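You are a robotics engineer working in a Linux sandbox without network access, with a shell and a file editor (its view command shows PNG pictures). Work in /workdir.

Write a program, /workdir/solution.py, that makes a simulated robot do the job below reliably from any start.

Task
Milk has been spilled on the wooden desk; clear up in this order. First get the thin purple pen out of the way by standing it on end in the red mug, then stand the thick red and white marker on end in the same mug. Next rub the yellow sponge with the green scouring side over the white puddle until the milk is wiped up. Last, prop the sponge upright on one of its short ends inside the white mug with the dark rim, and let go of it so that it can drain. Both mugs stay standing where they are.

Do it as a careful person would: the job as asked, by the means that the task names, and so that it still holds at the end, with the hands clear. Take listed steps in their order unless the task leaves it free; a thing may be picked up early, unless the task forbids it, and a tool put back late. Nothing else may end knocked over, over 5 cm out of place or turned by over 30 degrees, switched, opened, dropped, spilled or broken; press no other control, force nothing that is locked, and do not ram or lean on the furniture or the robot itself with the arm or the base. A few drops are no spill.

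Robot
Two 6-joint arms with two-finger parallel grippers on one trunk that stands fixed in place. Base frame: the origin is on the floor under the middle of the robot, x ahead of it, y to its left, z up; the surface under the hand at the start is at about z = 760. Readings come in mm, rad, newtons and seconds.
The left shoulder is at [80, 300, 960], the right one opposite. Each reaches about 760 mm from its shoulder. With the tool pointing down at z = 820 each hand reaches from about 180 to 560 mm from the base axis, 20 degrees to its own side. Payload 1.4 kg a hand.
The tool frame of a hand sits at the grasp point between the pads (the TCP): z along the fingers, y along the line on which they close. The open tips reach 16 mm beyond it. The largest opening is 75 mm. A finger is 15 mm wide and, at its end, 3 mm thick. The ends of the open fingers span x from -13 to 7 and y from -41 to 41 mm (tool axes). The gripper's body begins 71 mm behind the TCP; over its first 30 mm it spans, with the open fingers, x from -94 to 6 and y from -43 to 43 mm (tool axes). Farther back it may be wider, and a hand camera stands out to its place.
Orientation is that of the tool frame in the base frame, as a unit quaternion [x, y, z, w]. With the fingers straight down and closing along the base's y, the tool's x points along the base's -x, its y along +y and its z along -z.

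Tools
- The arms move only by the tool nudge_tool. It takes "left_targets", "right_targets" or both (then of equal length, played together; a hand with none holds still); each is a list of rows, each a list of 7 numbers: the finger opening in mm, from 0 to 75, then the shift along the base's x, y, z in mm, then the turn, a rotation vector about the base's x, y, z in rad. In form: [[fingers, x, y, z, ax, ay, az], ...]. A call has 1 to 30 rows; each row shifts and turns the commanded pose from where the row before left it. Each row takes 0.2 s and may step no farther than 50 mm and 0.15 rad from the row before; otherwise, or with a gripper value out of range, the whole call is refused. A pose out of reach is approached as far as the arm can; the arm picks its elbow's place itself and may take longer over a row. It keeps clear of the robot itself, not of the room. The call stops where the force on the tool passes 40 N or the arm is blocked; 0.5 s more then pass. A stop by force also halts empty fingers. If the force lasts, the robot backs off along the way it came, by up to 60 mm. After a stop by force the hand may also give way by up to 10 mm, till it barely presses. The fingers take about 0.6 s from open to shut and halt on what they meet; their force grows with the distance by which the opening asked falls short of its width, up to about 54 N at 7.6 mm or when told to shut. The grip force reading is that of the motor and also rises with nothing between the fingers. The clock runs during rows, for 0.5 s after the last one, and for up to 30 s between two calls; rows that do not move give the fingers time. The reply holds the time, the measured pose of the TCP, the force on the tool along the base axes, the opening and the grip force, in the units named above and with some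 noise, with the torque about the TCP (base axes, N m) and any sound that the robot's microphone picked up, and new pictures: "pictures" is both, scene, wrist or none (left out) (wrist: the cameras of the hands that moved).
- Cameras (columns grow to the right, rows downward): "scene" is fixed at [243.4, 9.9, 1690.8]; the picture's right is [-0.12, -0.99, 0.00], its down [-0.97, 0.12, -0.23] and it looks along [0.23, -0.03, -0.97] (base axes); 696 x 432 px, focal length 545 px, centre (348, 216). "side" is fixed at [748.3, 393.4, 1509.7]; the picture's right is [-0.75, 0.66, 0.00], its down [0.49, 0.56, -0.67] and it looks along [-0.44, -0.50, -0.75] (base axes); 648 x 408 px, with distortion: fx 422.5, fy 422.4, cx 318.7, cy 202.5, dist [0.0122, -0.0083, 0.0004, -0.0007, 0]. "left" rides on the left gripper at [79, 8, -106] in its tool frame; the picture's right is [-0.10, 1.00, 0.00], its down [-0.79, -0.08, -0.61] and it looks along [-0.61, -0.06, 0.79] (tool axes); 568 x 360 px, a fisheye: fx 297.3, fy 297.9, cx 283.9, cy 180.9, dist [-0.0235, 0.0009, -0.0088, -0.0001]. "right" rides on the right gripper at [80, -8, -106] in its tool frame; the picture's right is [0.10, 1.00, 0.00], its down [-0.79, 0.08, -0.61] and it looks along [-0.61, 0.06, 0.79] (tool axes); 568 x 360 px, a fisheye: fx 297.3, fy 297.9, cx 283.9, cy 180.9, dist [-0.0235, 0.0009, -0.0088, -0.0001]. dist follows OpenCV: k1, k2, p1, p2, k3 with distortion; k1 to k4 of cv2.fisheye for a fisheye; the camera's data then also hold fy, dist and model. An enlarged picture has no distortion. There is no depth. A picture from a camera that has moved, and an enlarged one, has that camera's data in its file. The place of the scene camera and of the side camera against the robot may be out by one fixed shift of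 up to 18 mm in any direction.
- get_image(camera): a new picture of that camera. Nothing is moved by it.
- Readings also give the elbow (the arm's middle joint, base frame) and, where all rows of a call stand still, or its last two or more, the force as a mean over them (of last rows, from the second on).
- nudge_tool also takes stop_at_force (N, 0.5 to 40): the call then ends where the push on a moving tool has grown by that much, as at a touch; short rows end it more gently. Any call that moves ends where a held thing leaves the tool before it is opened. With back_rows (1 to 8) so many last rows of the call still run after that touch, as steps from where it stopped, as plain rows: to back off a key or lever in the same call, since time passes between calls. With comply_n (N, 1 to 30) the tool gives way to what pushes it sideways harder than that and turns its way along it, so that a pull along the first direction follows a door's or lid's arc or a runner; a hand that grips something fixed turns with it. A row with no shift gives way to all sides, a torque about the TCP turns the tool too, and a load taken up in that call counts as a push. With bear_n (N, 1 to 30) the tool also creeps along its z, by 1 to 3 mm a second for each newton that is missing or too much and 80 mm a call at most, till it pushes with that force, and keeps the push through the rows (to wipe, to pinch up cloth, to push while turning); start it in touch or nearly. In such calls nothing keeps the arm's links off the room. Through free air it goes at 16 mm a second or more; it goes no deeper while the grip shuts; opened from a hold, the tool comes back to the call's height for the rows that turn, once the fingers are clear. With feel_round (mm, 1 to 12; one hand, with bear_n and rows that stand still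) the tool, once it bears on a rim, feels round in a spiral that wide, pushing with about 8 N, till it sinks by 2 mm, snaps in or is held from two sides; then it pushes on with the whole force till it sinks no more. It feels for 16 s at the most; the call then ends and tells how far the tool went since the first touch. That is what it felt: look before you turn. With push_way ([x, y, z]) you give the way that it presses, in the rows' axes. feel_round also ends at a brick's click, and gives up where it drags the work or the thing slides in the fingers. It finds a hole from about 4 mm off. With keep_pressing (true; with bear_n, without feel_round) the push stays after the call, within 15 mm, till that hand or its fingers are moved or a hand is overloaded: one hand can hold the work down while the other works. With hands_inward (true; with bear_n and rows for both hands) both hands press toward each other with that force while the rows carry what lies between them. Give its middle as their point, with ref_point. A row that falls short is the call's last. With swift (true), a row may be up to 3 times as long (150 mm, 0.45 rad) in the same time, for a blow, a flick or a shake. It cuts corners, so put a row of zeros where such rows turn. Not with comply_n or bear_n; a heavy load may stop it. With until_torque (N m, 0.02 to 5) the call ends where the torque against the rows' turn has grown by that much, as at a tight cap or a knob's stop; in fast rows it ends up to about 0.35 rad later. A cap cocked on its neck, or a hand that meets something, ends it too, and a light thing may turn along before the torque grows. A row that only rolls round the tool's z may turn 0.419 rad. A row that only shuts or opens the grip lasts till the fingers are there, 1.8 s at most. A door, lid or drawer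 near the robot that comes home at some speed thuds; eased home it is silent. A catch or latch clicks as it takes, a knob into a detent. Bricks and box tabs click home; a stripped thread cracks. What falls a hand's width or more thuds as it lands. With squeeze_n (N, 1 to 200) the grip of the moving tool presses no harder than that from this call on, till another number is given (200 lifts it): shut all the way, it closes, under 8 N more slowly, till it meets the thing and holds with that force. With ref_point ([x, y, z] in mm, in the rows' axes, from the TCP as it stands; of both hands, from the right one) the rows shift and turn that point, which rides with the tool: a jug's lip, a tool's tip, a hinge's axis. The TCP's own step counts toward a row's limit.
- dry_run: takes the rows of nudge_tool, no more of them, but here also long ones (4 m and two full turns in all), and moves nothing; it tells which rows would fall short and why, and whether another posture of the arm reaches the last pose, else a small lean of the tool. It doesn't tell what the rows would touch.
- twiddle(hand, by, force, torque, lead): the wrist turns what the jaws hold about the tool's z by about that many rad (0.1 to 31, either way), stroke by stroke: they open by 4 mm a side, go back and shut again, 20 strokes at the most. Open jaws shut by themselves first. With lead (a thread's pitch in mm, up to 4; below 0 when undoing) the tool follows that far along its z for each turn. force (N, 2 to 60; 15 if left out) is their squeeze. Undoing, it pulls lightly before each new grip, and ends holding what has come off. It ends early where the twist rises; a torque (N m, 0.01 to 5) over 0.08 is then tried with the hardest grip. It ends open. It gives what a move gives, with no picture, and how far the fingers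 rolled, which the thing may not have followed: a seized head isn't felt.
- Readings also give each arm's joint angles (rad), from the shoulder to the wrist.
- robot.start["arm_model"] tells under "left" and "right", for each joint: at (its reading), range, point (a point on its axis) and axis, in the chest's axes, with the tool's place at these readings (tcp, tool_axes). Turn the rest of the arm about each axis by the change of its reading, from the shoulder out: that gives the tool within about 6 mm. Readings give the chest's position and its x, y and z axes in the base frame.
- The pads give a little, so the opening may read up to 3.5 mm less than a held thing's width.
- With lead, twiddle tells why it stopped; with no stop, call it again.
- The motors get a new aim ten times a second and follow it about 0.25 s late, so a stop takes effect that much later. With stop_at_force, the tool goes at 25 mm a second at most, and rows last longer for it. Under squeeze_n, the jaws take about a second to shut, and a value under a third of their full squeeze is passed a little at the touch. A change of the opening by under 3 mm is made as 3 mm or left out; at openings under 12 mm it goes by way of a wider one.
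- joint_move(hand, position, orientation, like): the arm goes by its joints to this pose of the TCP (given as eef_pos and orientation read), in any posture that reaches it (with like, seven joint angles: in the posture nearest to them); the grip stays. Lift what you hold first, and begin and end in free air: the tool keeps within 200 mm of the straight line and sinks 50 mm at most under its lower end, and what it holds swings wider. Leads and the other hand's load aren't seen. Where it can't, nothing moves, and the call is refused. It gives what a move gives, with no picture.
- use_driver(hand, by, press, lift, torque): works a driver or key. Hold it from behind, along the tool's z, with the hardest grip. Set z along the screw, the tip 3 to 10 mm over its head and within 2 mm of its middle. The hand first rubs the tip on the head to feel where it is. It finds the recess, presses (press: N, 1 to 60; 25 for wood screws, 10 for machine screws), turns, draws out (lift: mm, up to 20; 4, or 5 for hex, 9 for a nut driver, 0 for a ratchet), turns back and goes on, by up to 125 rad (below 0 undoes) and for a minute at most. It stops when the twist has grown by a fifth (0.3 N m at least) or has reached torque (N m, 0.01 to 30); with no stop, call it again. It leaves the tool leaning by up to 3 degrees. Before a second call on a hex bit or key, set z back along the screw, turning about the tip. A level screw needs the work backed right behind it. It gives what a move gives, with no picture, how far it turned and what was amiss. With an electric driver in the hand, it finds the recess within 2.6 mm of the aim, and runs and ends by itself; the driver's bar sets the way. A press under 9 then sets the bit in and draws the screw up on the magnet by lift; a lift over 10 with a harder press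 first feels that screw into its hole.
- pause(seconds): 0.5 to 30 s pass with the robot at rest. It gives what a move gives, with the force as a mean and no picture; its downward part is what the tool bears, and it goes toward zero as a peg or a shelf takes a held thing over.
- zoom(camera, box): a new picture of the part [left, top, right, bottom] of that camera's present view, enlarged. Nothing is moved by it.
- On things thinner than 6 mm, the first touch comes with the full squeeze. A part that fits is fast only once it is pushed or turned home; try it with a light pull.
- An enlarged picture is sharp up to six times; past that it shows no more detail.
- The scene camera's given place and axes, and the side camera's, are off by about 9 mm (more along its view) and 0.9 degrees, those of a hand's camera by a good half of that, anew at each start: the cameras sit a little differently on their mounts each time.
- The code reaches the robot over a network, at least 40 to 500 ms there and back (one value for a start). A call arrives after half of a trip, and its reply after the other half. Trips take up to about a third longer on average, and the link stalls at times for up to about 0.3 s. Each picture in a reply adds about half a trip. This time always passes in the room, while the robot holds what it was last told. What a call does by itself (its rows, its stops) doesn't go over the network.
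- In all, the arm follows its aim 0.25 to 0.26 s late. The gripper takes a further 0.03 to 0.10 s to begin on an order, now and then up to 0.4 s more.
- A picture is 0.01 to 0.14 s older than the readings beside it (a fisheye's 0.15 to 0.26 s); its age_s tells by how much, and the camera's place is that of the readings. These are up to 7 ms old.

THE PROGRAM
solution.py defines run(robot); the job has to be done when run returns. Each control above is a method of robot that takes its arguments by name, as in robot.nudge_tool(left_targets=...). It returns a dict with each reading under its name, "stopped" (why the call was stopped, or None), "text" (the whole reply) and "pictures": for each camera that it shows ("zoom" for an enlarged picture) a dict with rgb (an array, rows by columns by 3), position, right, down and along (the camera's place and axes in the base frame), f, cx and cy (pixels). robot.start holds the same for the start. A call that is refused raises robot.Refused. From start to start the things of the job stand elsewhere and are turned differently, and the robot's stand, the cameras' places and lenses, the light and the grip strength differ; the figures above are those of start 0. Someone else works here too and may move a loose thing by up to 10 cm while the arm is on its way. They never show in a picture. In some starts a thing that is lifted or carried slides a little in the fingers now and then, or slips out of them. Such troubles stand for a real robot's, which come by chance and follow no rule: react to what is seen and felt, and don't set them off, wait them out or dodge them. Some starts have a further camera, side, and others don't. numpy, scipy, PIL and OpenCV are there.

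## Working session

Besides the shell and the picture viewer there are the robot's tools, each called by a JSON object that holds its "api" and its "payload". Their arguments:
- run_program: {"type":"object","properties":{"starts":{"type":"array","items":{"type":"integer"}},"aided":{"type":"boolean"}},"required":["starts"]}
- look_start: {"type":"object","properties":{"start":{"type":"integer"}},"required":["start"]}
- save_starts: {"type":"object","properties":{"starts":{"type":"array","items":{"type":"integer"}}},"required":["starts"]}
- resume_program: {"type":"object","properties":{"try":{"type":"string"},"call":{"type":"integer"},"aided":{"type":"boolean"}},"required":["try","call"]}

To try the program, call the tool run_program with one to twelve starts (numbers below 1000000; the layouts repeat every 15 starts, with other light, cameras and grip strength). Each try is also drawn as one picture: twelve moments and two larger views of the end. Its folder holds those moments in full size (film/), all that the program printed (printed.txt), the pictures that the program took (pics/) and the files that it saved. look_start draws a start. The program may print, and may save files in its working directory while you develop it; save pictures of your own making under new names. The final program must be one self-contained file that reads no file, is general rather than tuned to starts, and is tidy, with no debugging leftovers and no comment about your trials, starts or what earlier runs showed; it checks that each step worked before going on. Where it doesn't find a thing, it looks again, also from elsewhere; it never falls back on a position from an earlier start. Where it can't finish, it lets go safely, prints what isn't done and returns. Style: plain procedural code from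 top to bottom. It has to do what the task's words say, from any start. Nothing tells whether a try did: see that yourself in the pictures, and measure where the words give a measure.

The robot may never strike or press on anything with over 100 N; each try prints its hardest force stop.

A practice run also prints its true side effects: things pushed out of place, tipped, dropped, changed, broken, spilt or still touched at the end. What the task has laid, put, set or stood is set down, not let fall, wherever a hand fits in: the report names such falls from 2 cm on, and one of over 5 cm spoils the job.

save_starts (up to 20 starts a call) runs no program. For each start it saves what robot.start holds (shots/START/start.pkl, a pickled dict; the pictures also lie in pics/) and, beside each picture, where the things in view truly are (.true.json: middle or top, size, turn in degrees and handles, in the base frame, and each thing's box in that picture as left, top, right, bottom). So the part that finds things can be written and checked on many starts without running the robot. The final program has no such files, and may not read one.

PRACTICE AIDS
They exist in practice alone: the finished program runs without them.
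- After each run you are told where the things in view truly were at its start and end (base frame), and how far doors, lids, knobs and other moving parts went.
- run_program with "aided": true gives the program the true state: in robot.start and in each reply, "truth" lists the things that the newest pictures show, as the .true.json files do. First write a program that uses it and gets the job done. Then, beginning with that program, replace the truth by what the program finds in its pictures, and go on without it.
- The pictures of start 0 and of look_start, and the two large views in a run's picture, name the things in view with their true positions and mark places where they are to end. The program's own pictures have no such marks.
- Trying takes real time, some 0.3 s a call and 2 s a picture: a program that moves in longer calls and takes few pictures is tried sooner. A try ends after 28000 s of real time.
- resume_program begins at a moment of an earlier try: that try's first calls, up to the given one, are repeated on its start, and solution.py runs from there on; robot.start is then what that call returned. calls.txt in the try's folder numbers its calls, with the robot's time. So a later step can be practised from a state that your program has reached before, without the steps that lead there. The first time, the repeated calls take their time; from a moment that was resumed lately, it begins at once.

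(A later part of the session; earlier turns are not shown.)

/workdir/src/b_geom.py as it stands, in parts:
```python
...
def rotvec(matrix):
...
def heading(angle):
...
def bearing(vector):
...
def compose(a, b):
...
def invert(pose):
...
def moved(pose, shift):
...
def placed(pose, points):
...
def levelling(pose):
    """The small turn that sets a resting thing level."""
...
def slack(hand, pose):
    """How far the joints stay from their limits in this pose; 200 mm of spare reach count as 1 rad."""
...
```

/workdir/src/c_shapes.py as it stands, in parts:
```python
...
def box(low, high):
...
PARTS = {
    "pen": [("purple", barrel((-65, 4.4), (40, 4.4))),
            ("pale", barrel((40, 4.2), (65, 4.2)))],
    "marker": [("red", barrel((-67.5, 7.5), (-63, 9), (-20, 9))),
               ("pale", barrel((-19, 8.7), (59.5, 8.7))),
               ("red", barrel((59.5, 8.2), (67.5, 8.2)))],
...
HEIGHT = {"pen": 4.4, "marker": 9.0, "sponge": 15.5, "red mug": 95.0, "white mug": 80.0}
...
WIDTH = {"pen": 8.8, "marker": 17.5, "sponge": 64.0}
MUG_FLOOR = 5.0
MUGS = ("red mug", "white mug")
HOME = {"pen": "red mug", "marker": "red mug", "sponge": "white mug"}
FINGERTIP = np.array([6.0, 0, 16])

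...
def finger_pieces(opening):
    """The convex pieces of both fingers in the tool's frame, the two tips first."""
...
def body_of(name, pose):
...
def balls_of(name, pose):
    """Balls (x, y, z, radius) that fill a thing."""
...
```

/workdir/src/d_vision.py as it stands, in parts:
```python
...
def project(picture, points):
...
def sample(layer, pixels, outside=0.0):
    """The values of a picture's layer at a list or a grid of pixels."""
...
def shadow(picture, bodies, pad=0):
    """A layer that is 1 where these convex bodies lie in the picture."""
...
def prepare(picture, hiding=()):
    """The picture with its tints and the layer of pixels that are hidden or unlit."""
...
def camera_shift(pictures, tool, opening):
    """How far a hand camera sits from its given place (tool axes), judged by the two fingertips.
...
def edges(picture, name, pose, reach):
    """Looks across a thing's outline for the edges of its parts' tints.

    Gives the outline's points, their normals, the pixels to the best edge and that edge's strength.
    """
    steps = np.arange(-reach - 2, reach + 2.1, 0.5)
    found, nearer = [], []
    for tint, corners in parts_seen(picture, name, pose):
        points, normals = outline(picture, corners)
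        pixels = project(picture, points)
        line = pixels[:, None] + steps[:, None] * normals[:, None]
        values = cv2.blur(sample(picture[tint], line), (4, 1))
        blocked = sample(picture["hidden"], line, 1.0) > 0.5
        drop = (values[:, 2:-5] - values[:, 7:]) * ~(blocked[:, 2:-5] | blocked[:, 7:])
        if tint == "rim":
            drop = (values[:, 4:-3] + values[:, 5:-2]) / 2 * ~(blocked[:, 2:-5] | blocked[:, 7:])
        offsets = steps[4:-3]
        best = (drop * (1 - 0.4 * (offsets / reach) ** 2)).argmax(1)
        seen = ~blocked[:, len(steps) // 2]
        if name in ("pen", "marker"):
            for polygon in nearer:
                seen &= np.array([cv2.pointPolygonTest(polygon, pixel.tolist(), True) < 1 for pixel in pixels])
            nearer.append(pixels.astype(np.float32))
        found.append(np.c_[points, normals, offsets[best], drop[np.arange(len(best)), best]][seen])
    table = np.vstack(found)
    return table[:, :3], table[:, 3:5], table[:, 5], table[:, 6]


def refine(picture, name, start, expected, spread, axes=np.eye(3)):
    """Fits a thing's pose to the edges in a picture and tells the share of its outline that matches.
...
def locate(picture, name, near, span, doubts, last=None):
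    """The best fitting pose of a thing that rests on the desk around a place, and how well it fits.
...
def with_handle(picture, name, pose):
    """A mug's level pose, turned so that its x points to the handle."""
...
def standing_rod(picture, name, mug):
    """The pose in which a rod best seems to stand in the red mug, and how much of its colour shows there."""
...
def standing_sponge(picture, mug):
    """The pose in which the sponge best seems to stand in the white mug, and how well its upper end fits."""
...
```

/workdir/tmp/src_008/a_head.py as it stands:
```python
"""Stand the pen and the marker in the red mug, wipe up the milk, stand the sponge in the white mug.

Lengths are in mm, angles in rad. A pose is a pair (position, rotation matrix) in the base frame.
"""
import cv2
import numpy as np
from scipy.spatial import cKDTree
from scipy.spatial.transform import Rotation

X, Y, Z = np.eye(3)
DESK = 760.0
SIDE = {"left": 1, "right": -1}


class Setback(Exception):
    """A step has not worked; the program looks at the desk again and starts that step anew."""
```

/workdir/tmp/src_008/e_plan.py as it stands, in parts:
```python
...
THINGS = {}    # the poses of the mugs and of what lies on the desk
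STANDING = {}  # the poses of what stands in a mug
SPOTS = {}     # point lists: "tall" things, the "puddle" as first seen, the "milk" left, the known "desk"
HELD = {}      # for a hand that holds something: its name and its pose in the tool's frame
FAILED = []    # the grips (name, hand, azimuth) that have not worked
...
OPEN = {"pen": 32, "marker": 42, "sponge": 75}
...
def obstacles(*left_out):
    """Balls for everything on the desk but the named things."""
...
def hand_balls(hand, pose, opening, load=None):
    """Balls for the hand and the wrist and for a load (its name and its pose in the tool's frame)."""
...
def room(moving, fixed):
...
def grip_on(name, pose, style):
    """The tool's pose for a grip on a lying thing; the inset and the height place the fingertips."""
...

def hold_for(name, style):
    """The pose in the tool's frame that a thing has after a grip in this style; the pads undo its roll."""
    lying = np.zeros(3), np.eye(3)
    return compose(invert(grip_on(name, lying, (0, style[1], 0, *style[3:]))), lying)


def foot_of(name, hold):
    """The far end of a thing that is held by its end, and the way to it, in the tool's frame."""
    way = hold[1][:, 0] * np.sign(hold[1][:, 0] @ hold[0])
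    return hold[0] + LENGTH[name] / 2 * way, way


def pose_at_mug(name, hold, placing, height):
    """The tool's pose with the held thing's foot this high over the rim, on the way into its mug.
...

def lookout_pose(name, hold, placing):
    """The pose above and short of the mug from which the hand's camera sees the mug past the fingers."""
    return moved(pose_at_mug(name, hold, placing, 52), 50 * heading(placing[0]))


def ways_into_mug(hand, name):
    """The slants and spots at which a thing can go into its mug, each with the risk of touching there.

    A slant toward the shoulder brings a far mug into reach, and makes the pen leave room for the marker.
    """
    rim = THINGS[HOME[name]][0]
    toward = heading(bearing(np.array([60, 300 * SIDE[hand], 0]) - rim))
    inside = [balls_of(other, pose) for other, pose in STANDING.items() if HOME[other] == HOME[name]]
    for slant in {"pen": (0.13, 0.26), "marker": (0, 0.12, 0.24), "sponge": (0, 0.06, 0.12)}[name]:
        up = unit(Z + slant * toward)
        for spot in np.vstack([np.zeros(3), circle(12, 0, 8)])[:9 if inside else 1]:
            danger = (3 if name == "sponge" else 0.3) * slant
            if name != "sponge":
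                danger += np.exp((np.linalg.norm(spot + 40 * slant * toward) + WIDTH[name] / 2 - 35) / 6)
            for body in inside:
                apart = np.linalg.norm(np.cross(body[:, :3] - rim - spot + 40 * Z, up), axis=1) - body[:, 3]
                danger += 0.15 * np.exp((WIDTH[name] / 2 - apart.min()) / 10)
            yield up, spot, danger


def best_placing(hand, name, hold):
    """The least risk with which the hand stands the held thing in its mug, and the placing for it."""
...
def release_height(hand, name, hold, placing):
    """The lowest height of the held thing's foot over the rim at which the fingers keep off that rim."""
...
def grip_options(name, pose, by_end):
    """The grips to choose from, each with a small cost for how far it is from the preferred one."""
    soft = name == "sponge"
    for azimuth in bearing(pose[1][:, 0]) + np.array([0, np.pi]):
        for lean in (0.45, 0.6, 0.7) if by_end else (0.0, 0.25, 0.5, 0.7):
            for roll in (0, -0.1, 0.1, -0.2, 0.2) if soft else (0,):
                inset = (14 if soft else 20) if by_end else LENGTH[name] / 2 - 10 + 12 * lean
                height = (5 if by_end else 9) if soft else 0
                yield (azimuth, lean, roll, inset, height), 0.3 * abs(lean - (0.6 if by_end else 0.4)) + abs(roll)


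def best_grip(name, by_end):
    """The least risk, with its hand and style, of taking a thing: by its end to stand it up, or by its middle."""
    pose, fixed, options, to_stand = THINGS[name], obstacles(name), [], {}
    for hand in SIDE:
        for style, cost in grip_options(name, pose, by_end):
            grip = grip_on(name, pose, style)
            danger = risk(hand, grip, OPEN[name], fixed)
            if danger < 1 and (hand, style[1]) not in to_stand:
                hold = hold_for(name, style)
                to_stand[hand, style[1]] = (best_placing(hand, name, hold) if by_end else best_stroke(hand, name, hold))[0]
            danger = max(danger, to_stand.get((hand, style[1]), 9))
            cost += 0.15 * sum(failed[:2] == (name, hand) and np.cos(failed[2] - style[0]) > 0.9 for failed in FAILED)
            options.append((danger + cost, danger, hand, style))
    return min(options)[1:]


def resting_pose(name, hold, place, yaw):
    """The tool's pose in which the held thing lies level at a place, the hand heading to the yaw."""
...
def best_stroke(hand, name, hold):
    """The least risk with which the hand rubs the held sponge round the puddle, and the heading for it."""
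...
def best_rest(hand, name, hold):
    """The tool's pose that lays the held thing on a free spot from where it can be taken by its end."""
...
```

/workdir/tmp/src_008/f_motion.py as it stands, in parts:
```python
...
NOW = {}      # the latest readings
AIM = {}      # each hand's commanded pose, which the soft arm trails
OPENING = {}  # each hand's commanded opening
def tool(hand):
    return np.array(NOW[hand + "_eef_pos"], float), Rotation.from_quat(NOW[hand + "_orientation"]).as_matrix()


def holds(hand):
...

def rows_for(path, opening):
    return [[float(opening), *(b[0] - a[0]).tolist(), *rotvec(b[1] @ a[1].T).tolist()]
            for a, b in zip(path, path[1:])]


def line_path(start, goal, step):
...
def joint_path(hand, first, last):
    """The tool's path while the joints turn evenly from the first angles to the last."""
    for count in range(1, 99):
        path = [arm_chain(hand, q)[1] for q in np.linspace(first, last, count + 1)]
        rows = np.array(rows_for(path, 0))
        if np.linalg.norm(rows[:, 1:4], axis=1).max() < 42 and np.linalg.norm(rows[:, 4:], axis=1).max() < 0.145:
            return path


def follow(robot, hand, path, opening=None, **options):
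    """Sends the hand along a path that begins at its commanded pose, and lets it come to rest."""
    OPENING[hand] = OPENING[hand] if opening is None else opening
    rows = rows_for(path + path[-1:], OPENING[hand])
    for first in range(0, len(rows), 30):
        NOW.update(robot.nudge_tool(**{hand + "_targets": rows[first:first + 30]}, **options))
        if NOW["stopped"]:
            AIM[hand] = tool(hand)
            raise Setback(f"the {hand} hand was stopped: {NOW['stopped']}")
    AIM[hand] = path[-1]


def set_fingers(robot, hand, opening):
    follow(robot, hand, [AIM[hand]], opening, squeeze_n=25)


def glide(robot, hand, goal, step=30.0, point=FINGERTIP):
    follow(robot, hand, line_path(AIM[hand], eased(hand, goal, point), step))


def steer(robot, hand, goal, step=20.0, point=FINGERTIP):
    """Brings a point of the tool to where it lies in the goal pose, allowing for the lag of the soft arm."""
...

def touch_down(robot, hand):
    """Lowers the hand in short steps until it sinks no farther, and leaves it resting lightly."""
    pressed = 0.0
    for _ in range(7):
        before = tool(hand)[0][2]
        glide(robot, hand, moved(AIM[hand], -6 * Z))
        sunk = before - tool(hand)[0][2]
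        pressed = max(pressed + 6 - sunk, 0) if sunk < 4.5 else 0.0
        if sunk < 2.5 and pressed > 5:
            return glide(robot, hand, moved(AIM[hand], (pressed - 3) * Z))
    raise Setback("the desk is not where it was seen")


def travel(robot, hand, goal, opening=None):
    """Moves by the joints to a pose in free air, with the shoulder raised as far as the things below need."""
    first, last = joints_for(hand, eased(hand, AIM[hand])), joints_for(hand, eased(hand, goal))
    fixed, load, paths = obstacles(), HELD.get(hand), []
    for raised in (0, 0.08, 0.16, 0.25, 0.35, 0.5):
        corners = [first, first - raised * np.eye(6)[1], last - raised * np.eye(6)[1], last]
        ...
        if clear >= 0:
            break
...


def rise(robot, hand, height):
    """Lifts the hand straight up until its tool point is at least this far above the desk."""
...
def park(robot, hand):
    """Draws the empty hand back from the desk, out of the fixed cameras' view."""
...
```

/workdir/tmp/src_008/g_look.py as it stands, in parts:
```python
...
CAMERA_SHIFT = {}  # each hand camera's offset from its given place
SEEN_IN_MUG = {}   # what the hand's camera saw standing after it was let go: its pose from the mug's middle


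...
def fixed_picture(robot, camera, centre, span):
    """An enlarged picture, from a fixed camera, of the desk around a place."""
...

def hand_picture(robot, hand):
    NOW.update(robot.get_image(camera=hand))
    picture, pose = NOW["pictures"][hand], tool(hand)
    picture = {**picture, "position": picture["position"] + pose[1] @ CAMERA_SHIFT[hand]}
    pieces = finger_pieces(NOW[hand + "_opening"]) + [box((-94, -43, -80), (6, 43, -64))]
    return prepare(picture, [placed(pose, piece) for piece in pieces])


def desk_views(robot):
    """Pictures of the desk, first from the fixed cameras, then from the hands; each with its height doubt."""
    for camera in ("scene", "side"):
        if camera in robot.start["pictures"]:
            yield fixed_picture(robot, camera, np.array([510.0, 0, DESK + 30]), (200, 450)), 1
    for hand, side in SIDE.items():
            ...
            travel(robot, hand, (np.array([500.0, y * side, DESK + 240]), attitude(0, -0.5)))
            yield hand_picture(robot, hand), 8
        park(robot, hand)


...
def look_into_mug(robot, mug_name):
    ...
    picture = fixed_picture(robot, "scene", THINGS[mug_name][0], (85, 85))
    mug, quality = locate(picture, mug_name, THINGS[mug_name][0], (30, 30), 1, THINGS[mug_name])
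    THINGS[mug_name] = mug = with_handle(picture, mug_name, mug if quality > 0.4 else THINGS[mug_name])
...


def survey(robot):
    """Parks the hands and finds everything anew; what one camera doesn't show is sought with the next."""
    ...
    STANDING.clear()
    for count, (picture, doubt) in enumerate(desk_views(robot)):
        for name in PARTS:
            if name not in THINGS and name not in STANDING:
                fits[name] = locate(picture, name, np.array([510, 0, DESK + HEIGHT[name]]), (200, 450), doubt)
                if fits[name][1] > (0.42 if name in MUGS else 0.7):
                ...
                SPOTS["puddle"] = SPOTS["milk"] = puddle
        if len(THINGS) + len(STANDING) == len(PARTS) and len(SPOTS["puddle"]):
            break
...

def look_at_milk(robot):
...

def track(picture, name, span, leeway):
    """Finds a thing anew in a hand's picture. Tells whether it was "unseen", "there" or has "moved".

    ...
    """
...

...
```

View /workdir/tmp/m.png

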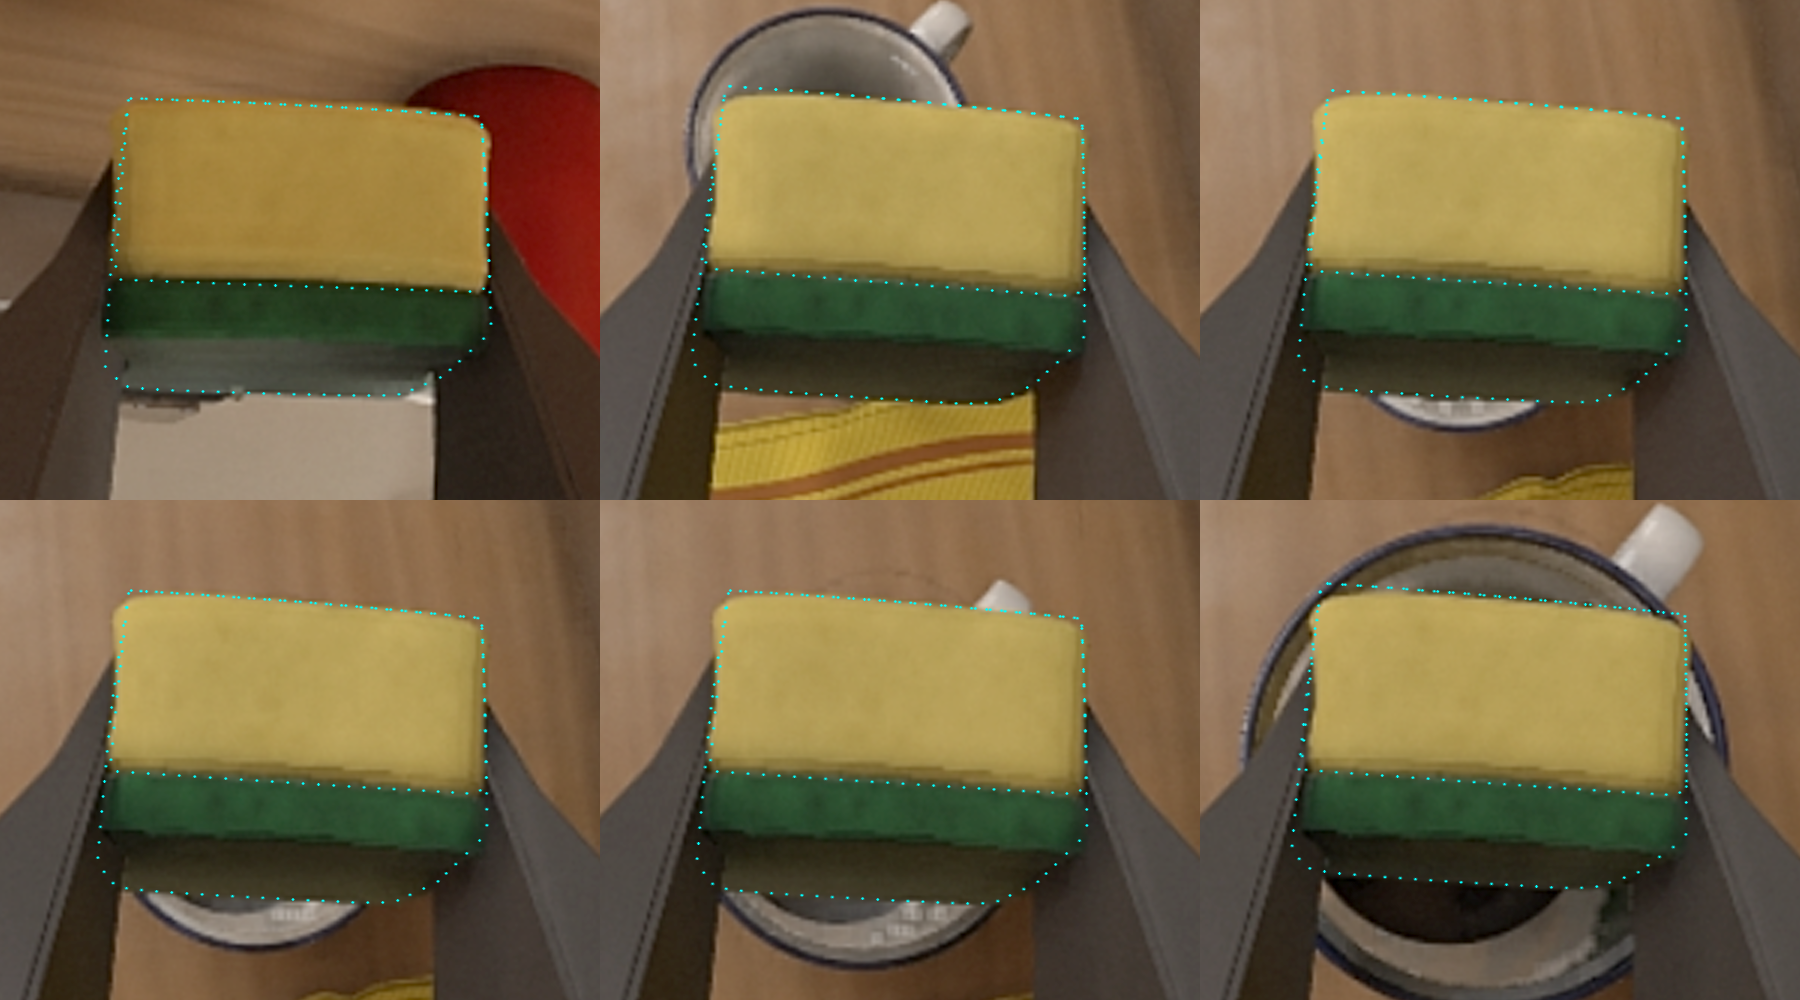

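```bash
cd /workdir; python - <<'EOF'
import re
def sub(f,a,b,n=1):
    s=open(f).read(); assert s.count(a)>=1,(f,a); assert n==0 or s.count(a)==n,(f,a,s.count(a)); open(f,'w').write(s.replace(a,b))
def swap(f,start,end,new):
    s=open(f).read(); a=s.index(start); b=s.index(end,a) if end else len(s); open(f,'w').write(s[:a]+new+s[b:])
sub('src/a_head.py','import cv2\n','import re\n\nimport cv2\n')
p='src/e_plan.py'
swap(p,'def hold_for','def foot_of','''def hold_for(name, pose, style):
    """The pose in the tool's frame that a lying thing has after a grip in this style; the pads undo its roll."""
    hold = compose(invert(grip_on(name, pose, (*style[:2], 0, *style[3:]))), (pose[0], levelling(pose) @ pose[1]))
    if name == "sponge" and hold[1][0, 0] > 0:
        hold = compose(hold, (np.zeros(3), rot(np.pi * Z)))
    return hold


''')
sub(p,"hold = hold_for(name, style)","hold = hold_for(name, pose, style)")
swap(p,'def lookout_pose','def ways_into_mug','''def lookout_pose(hand, name, hold, placing):
    """The pose above and short of the mug from which the hand's camera sees the mug past the fingers."""
    poses = [moved(pose_at_mug(name, hold, placing, 50), short * heading(placing[0])) for short in (110, 80, 50)]
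    return max(poses, key=lambda pose: min(slack(hand, pose), 0.05))


''')
sub(p,"height = (5 if by_end else 9) if soft else 0","height = (4 if by_end else 8) if soft else 0")
m='src/f_motion.py'
sub(m,'''    return np.array(NOW[hand + "_eef_pos"], float), Rotation.from_quat(NOW[hand + "_orientation"]).as_matrix()''',
'''    axes = Rotation.from_quat(NOW[hand + "_orientation"]).as_matrix()
    return np.array(NOW[hand + "_eef_pos"], float), LEVEL[hand] @ axes''')
sub(m,'''def rows_for(path, opening):
    return [[float(opening), *(b[0] - a[0]).tolist(), *rotvec(b[1] @ a[1].T).tolist()]
''','''def rows_for(hand, path):
    return [[float(OPENING[hand]), *(b[0] - a[0]).tolist(), *(rotvec(b[1] @ a[1].T) @ LEVEL[hand]).tolist()]
''')
sub(m,"rows_for(path, 0)","rows_for(hand, path)")
swap(m,'def follow','def set_fingers','''def follow(robot, hand, path, opening=None, **options):
    """Sends the hand along a path that begins at its commanded pose, and lets it come to rest.

    Foam that gives in the grip can stop a call as if it had been lost; while it is held, the hand goes on.
    """
    OPENING[hand] = OPENING[hand] if opening is None else opening
    path, stops = path + path[-1:], 0
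    while len(path) > 1:
        NOW.update(robot.nudge_tool(**{hand + "_targets": rows_for(hand, path[:31])}, **options))
        if not NOW["stopped"]:
            AIM[hand], path = path[:31][-1], path[30:]
            continue
        AIM[hand], stops = tool(hand), stops + 1
        row = re.search(r"row (\\d+)", NOW["stopped"])
        if not row or "held thing left" not in NOW["stopped"] or not holds(hand) or stops > 4:
            raise Setback(f"the {hand} hand was stopped: {NOW['stopped']}")
        row = min(int(row[1]), len(path) - 1)
        path = line_path(AIM[hand], path[row], 30) + path[row + 1:]


''')
swap(m,'def touch_down','def travel','''def touch_down(robot, hand):
    """Lowers the hand in short steps until it sinks no farther; it then rests on the desk with a few newtons."""
    pressed = 0.0
    for _ in range(8):
        before = tool(hand)[0][2]
        glide(robot, hand, moved(AIM[hand], -6 * Z))
        sunk = before - tool(hand)[0][2]
        pressed = pressed + 6 - sunk if sunk < 4.5 else 0.0
        if sunk < 3 and pressed > 5:
            return
    raise Setback("the desk is not where it was seen")


''')
l='src/g_look.py'
swap(l,'def hand_picture','def desk_views','''def hand_picture(robot, hand):
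    NOW.update(robot.get_image(camera=hand))
    picture, pose = NOW["pictures"][hand], tool(hand)
    picture = {**picture, **{axis: LEVEL[hand] @ picture[axis] for axis in ("right", "down", "along")}}
    picture["position"] = pose[0] + LEVEL[hand] @ (picture["position"] - pose[0]) + pose[1] @ CAMERA_SHIFT[hand]
    pieces = finger_pieces(NOW[hand + "_opening"]) + [box((-94, -43, -80), (6, 43, -64))]
    return prepare(picture, [placed(pose, piece) for piece in pieces])


''')
sub(l,'''SEEN_IN_MUG = {}   # what the hand's camera saw standing after it was let go: its pose from the mug's middle
''','''SEEN_IN_MUG = {}   # the rods that a hand's camera saw standing after they were let go: their poses from the mug

DESK_MIDDLE = np.array([510.0, 0, DESK])
DESK_SPAN = (200, 450)
FIXED_DOUBTS = (1, 0.005)
''')
sub(l,'each with its height doubt','each with its doubts')
sub(l,'np.array([510.0, 0, DESK + 30]), (200, 450)), 1','DESK_MIDDLE + 30 * Z, DESK_SPAN), FIXED_DOUBTS')
sub(l,'yield hand_picture(robot, hand), 8','yield hand_picture(robot, hand), (8, 0.04)')
sub(l,'(30, 30), 1, THINGS','(30, 30), FIXED_DOUBTS, THINGS')
sub(l,'(picture, doubt) in','(picture, doubts) in')
sub(l,'        for name in PARTS:\n','        for name in HEIGHT:\n')
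sub(l,'np.array([510, 0, DESK + HEIGHT[name]]), (200, 450), doubt)','DESK_MIDDLE + HEIGHT[name] * Z, DESK_SPAN, doubts)')
sub(l,'len(PARTS)','len(HEIGHT)')
swap(l,'def track',None,'''def check_neighbours(robot, wanted):
    """Looks whether someone has moved one of the other things while the hand was on its way."""
    picture = fixed_picture(robot, "scene", DESK_MIDDLE + 30 * Z, DESK_SPAN)
    for name in [name for name in THINGS if name != wanted]:
        before = moved(THINGS[name], -SPOTS["origin"])
        hidden = sample(picture["hidden"], project(picture, np.vstack(body_of(name, before))), 1.0).mean()
        if hidden > 0.5 or refine(picture, name, before, before, [3, 3, 1, 0.01, 0.01, 0.05])[1] > 0.3:
            continue
        pose, quality = locate(picture, name, before[0], (110, 110), FIXED_DOUBTS, before)
        if quality > 0.45:
            shift_thing(name, pose[0] - before[0])
            THINGS[name] = THINGS[name][0], with_handle(picture, name, pose)[1] if name in MUGS else pose[1]
        elif name in MUGS and hidden < 0.2 and quality < 0.2:
            raise Setback(f"the {name} has been moved")


def shift_thing(name, shift):
    THINGS[name] = moved(THINGS[name], shift)
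    STANDING.update({other: moved(pose, shift) for other, pose in STANDING.items() if HOME[other] == name})


def track(picture, hand, name, span, leeway, tilt_doubt):
    """Finds a thing anew in a hand's picture. Tells whether it was "unseen", "there" or has "moved".

    The tilt that a mug or the sponge seems to have is the hand's own, and corrects its readings.
    A shift within the leeway is taken for the cameras' disagreement, and all known places follow it.
    """
    expected = THINGS[name]
    pose, quality = locate(picture, name, expected[0], (span, span), (8, tilt_doubt), expected)
    if quality < 0.45:
        return "unseen"
    turn, point = levelling(pose), AIM[hand][0]
    if name not in RODS and tilt_doubt > 0.01 and quality > 0.6 and np.linalg.norm(rotvec(turn @ LEVEL[hand])) < 0.2:
        LEVEL[hand], AIM[hand] = turn @ LEVEL[hand], (point, turn @ AIM[hand][1])
        pose = point + turn @ (pose[0] - point), turn @ pose[1]
    shift = pose[0] - expected[0]
    there = np.linalg.norm(shift[:2]) < leeway
    for other in THINGS if there else [name]:
        shift_thing(other, shift)
    if there:
        SPOTS.update({kind: points + shift for kind, points in SPOTS.items()})
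    if name not in MUGS:
        THINGS[name] = pose[0], levelling(pose) @ pose[1]
    return "there" if there else "moved"


def look_at_load(robot, hand):
    """Checks that the hand still holds its load and sees how it now sits in the fingers; gives the picture."""
    picture, pose = hand_picture(robot, hand), tool(hand)
    name, hold = HELD[hand]
    if not holds(hand):
        raise Setback(f"the {name} is not in the fingers")
    shape = "pinched sponge" if name == "sponge" and hold[0] @ hold[1][:, 0] > 25 else name
    spread = [6, 1, 6, 0.02, 0.15, 0.02] if name in RODS else [6, 3, 6, 0.08, 0.15, 0.08]
    changes = [(0, 0), (-0.17, 0), (0.17, 0), (-0.4, 0), (0.4, 0), (0, -12), (0, 12)]
    starts = [compose(pose, compose((slide * hold[1][:, 0], rot(pitch * Y)), hold)) for pitch, slide in changes]
    fits = [refine(picture, shape, start, start, spread, pose[1]) for start in starts]
    scores = [quality - (0.07 if index else 0) for index, (_, quality) in enumerate(fits)]
    if max(scores) > 0.35:
        hold = compose(invert(pose), fits[np.argmax(scores)][0])
        HELD[hand] = name, hold
    hiding = shadow(picture, body_of(shape, compose(pose, hold)), 3)
    return {**picture, "hidden": np.maximum(picture["hidden"], hiding)}


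def foam_on_finger(picture, hand):
    """Whether the sponge shows right at one of the open fingertips, as when it hangs on it."""
    inside = NOW[hand + "_opening"] / 2 - 3
    points = [placed(tool(hand), [[x, side * inside, z] for x, z in ((2, 12), (-4, 6), (-10, 0))]) for side in (-1, 1)]
    return sample(picture["foam"], project(picture, points)).mean(1).max() > 0.6


''')
sub('src/c_shapes.py','MUGS = ("red mug", "white mug")\n','MUGS = ("red mug", "white mug")\nRODS = ("pen", "marker")\n')
sub('src/d_vision.py','name in ("pen", "marker")','name in RODS')
EOF
cat > src/h_job.py <<'EOF'
# ---------------------------------------------------------------- the steps of the job

def look_at_thing(robot, hand, name, span, leeway, tilt_doubt):
    found = track(hand_picture(robot, hand), hand, name, span, leeway, tilt_doubt)
    if found != "there":
        raise Setback(f"the {name} is {found}")


def miss_of(hand, goal):
    """The way from the hand to a goal: forward, sideways and up."""
    return (goal[0] - tool(hand)[0]) @ rot(bearing(np.cross(goal[1][:, 1], Z)) * Z)


def come_over(robot, hand, name, style, heights, tolerance):
    """Steers the hand to these heights over its grip, looking at each, until it is in line at the last."""
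    for height in heights:
        steer(robot, hand, moved(grip_on(name, THINGS[name], style), height * Z))
        look_at_thing(robot, hand, name, 30, 25, 0.05)
        forward, sideways, up = miss_of(hand, grip_on(name, THINGS[name], style))
        if -up < heights[-1] + 12 and abs(sideways) < tolerance and abs(forward) < 5:
            break


def straddle_sponge(robot, hand, style):
    """Brings the open fingers down on both sides of the sponge, which leaves them little room."""
    for _ in range(3):
        come_over(robot, hand, "sponge", style, (38, 37, 36), 2)
        for height in (17, 0):
            steer(robot, hand, moved(grip_on("sponge", THINGS["sponge"], style), height * Z), 12)
            look_at_thing(robot, hand, "sponge", 0, 12, 0.01)
            _, sideways, up = miss_of(hand, grip_on("sponge", THINGS["sponge"], style))
            if abs(sideways) > 6.5:
                break
            if -up < 7:
                return
        glide(robot, hand, moved(AIM[hand], 45 * Z))
    raise Setback("the fingers don't come down beside the sponge")


def pick_up(robot, name, hand, style):
    """Comes down on a lying thing in stages, looking at each, takes it and lifts it."""
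    FAILED.append((name, hand, style[0]))
    travel(robot, hand, moved(grip_on(name, THINGS[name], style), 110 * Z), OPEN[name])
    check_neighbours(robot, name)
    look_at_thing(robot, hand, name, 70, 45, 0.06)
    if room(hand_balls(hand, grip_on(name, THINGS[name], style), OPEN[name]), obstacles(name)) < -2:
        raise Setback(f"there is no room for the hand at the {name}")
    if name in RODS:
        come_over(robot, hand, name, style, (58, 24, 22), 4)
        steer(robot, hand, moved(grip_on(name, THINGS[name], style), 7 * Z), 12)
        touch_down(robot, hand)
    else:
        come_over(robot, hand, name, style, (68,), 2)
        straddle_sponge(robot, hand, style)
    HELD[hand] = name, hold_for(name, THINGS.pop(name), style)
    set_fingers(robot, hand, 0 if name in RODS else 48 if style[3] < 25 else 42)
    if not holds(hand) or name in RODS and abs(NOW[hand + "_opening"] - WIDTH[name]) > 6:
        let_go(robot, hand)
        raise Setback(f"the fingers have missed the {name}")
    rise(robot, hand, 110)
    look_at_load(robot, hand)
    FAILED.pop()


def let_go(robot, hand):
    """Opens the fingers and draws them away, from the sponge along their length, so that no tip catches in it."""
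    name = HELD[hand][0]
    set_fingers(robot, hand, OPEN[name])
    del HELD[hand]
    start = AIM[hand]
    way = Z if name in RODS else -start[1][:, 2]
    for shake in (0, 8, 14):
        if shake:
            glide(robot, hand, start, 18)
            follow(robot, hand, [moved(start, shake * side * start[1][:, 1]) for side in (0, 1, -1, 1, -1, 0)])
        glide(robot, hand, moved(start, 10 * Z + 70 * way), 18)
        picture = hand_picture(robot, hand)
        if name in RODS or not foam_on_finger(picture, hand):
            break
    return picture


def lay_down(robot, hand):
    """Lays the held thing on a free spot of the desk and takes the hand off it."""
    travel(robot, hand, moved(best_rest(hand, *HELD[hand]), 85 * Z))
    look_at_load(robot, hand)
    steer(robot, hand, moved(best_rest(hand, *HELD[hand]), 8 * Z))
    touch_down(robot, hand)
    let_go(robot, hand)


def plan_placing(hand):
    name, hold = HELD[hand]
    danger, placing = best_placing(hand, name, hold)
    if danger > 2 or release_height(hand, name, hold, placing) > MUG_FLOOR + 25 - HEIGHT[HOME[name]]:
        raise Setback(f"the {name} can't be stood up from this grip")
    return placing


def come_to_mug(robot, hand):
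    """Brings the held thing upright to just over its mug's opening; gives the placing."""
    name = HELD[hand][0]
    mug_name = HOME[name]
    for _ in range(4):
        first = plan_placing(hand)
        travel(robot, hand, lookout_pose(hand, *HELD[hand], first))
        check_neighbours(robot, mug_name)
        found = track(look_at_load(robot, hand), hand, mug_name, 130, 45, 0.08)
        if found == "unseen":
            raise Setback(f"the {mug_name} is unseen")
        placing = plan_placing(hand)
        if np.cos(placing[0] - first[0]) < 0.85:
            placing = first
        for stage, height in enumerate((48, 14, 10, 10, 10, 10)):
            foot = foot_of(*HELD[hand])[0]
            goal = pose_at_mug(*HELD[hand], placing, height)
            miss = np.linalg.norm((placed(goal, foot) - placed(tool(hand), foot))[:2])
            if found == "moved":
                break
            if stage > 1 and miss < (4 if name in RODS else 2.5) or stage == 5 and miss < 6:
                return placing
            steer(robot, hand, goal, 20, foot)
            found = track(look_at_load(robot, hand), hand, mug_name, 110, 25, 0.01)
        if stage > 1:
            glide(robot, hand, moved(AIM[hand], 40 * placing[1]))
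    raise Setback(f"the {name} doesn't come to lie over the {mug_name}")


def stand_in_mug(robot, hand):
    """Lowers the held thing into its mug, lets go of it there and looks whether it stands."""
    name = HELD[hand][0]
    mug_name = HOME[name]
    placing = come_to_mug(robot, hand)
    for stage in range(4):
        foot = foot_of(*HELD[hand])[0]
        lowest = release_height(hand, *HELD[hand], placing)
        target = THINGS[mug_name][0][2] + max(lowest, (-18, lowest + 12, lowest, lowest)[stage])
        if stage > 1 and placed(tool(hand), foot)[2] < target + 3:
            break
        goal = pose_at_mug(*HELD[hand], placing, target - THINGS[mug_name][0][2])
        steer(robot, hand, goal, 12, foot)
        blocked = placed(tool(hand), foot)[2] > target + 14
        found = track(look_at_load(robot, hand), hand, mug_name, 30, 18, 0.01)
        off = np.linalg.norm((placed(tool(hand), foot_of(*HELD[hand])[0]) - THINGS[mug_name][0])[:2])
        if blocked or found == "moved" or off > 38:
            raise Setback(f"the {name} has not gone into the {mug_name}")
    picture = let_go(robot, hand)
    track(picture, hand, mug_name, 30, 25, 0.01)
    mug = THINGS[mug_name]
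    STANDING[name], shown = standing_rod(picture, name, mug) if name in RODS else standing_sponge(picture, mug)
    if name in RODS and shown > 0.45:
        SEEN_IN_MUG[name] = moved(STANDING[name], -mug[0])


def wipe(robot, hand):
    """Sets the held sponge on the milk and rubs it round in loops, as wide as the neighbours allow."""
    yaw = best_stroke(hand, *HELD[hand])[1]
    travel(robot, hand, moved(resting_pose(*HELD[hand], SPOTS["milk"].mean(0), yaw), 85 * Z))
    check_neighbours(robot, "sponge")
    look_at_load(robot, hand)
    middle, fixed = resting_pose(*HELD[hand], SPOTS["milk"].mean(0), yaw), obstacles()
    if room(hand_balls(hand, middle, OPENING[hand], HELD[hand]), fixed) < 0:
        raise Setback("there is no room for the hand at the milk")
    steer(robot, hand, moved(middle, 8 * Z))
    touch_down(robot, hand)
    pressed = np.r_[middle[0][:2], AIM[hand][0][2] - 2], middle[1]
    path = [AIM[hand], pressed, pressed, pressed]
    angles = np.arange(0, 8 * np.pi, np.pi / 8)
    for angle, widest in zip(angles, np.interp(angles, [0, 2 * np.pi, 7 * np.pi, 8 * np.pi], [12, 40, 44, 0])):
        for radius in np.linspace(widest, 0, 12):
            pose = moved(middle, radius * heading(angle))
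            if slack(hand, pose) > 0.05 and room(hand_balls(hand, pose, OPENING[hand], HELD[hand]), fixed) > 12:
                break
        path += line_path(path[-1], moved(pressed, radius * heading(angle)), 25)[1:]
    follow(robot, hand, path + [pressed])
    rise(robot, hand, 100)
    look_at_load(robot, hand)


def attempt(robot, name):
    """One try at the next step with this thing; one that can't be taken by its end is first laid elsewhere."""
    wiping = name == "sponge" and len(SPOTS["milk"]) > 0
    by_end = not wiping
    danger, hand, style = best_grip(name, by_end)
    if by_end and danger > 0.9:
        other = best_grip(name, False)
        if other[0] < danger:
            by_end, (danger, hand, style) = False, other
    if danger > 1.3:
        raise Setback(f"there is no way to take the {name}")
    pick_up(robot, name, hand, style)
    if wiping:
        wipe(robot, hand)
    if by_end:
        stand_in_mug(robot, hand)
    else:
        lay_down(robot, hand)


def recover(robot):
    """After a setback: lifts the hands out of harm's way and lays down what they still hold."""
    for hand in SIDE:
        for _ in range(3):
            try:
                if hand in HELD and holds(hand):
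                    lowest = balls_of(HELD[hand][0], compose(tool(hand), HELD[hand][1]))[:, 2].min()
                    glide(robot, hand, moved(AIM[hand], max(DESK + 130 - lowest, 0) * Z))
                    lay_down(robot, hand)
                HELD.pop(hand, None)
                park(robot, hand)
                break
            except Setback as setback:
                print("Setback:", setback)


def get_ready(robot):
    """Parks the hands and finds where their cameras sit."""
    NOW.update(robot.start)
    SPOTS.update({kind: np.zeros((0, 3)) for kind in ("tall", "puddle", "milk", "desk")}, origin=np.zeros(3))
    for hand in SIDE:
        AIM[hand], OPENING[hand] = tool(hand), 75
    for hand in SIDE:
        park(robot, hand)
        NOW.update(robot.get_image(camera=hand))
        pictures = [robot.start["pictures"][hand], NOW["pictures"][hand]]
        CAMERA_SHIFT[hand] = camera_shift(pictures, tool(hand), NOW[hand + "_opening"])


def left_to_do():
    """The steps that are not done, in their order, each with the thing that it needs."""
    steps = [("stand the pen in the red mug", "pen", "pen" in STANDING),
             ("stand the marker in the red mug", "marker", "marker" in STANDING),
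             ("wipe up the milk", "sponge", len(SPOTS["puddle"]) and not len(SPOTS["milk"])),
             ("stand the sponge in the white mug", "sponge", "sponge" in STANDING)]
    return [(words, name) for words, name, done in steps if not done]


def run(robot):
    get_ready(robot)
    tries = []
    for _ in range(24):
        try:
            survey(robot)
            if tries and tries[-1] == "wipe up the milk":
                look_at_milk(robot)
            steps = left_to_do()
            if not steps or tries.count(steps[0][0]) >= 6:
                break
            words, name = steps[0]
            tries.append(words)
            if name not in THINGS or HOME[name] not in THINGS or words == "wipe up the milk" and not len(SPOTS["milk"]):
                print("Not all that is needed can be found.")
                break
            attempt(robot, name)
        except Setback as setback:
            print("Setback:", setback)
            recover(robot)
    for words, _ in left_to_do():
        print("Not done:", words)


EOF
cat tmp/t_plan.py | head -50; cat tmp/build.sh; nproc; free -g
```

```text
from lib import *
import time
def load(s):
    d=pickle.load(open(f'/workdir/shots/{s}/start.pkl','rb')); NOW.update(d); THINGS.clear(); STANDING.clear(); THINGS.update(truths(s))
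    p=prepare(d['pictures']['scene'],arm_bodies()); off=locate(p,'sponge',THINGS['sponge'][0],(50,50),1)[0][0]-THINGS['sponge'][0]
    for n in THINGS: THINGS[n]=moved(THINGS[n],off)
    pud=puddle_in(p,(500,0),(220,420),bodies_on_desk())-off*[1,1,0]
    tall=tall_spots(p)-off*[1,1,0]; THINGS.update(truths(s))
    for n in MUGS: tall=tall[np.linalg.norm((tall-THINGS[n][0])[:,:2],axis=1)>75]
    SPOTS.update(tall=tall,puddle=pud,milk=pud,desk=np.vstack([pud[::50]]+[np.r_[q[0][:2],DESK] for q in THINGS.values()]),origin=np.zeros(3))
def f(r): return f'{r[0]:.2f} {r[1][0]} {np.degrees(r[2][:3]).round().tolist()}'
def g(hand,n,h):
    d,p=best_placing(hand,n,h)
    return p,f'side {d:.2f} {np.degrees(p[0]):.0f} sl {np.hypot(*p[1][:2]):.2f} {p[2][:2]} rel {release_height(hand,n,h,p)+HEIGHT[HOME[n]]-7:.0f}'
if __name__=='__main__':
  for s in range(15):
    load(s); out=[]; t=time.time()
    for n in ('pen','marker'):
        r=best_grip(n,True); h=hold_for(n,r[2]); p,txt=g(r[1],n,h); out.append(f'{n} {f(r)} {txt}')
        P=compose(pose_at_mug(n,h,p,-88),h); foot=P[0]-65*p[1]; a=unit(THINGS['red mug'][0]+31*unit(p[1]*[1,1,0]+1e-9)-foot)
        STANDING[n]=(foot+65*a,np.c_[a,X,Y]); del THINGS[n]
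    r=best_grip('sponge',False); h=hold_for('sponge',r[2]); st=best_stroke(r[1],'sponge',h); out.append(f'\n      wipe {f(r)} stroke {st[0]:.2f} {np.degrees(st[1]):.0f}')
    del THINGS['sponge']; AIM[r[1]]=resting_pose('sponge',h,SPOTS['milk'].mean(0),st[1]); rest=compose(best_rest(r[1],'sponge',h),h); THINGS['sponge']=rest
    r=best_grip('sponge',True); out.append(f'rest {rest[0][:2]} {f(r)} '+g(r[1],'sponge',hold_for('sponge',r[2]))[1])
    print(s,' | '.join(out),round(time.time()-t,1),flush=True)
cd /workdir; if [ "$1" = final ]; then cat src/[a-y]_*.py > solution.py; else cat src/[a-z]_*.py > solution.py; fi; python -m py_compile solution.py && wc -l solution.py
2
               total        used        free      shared  buff/cache   available
Mem:               3           0           3           0           0           3
Swap:              0           0           0
```

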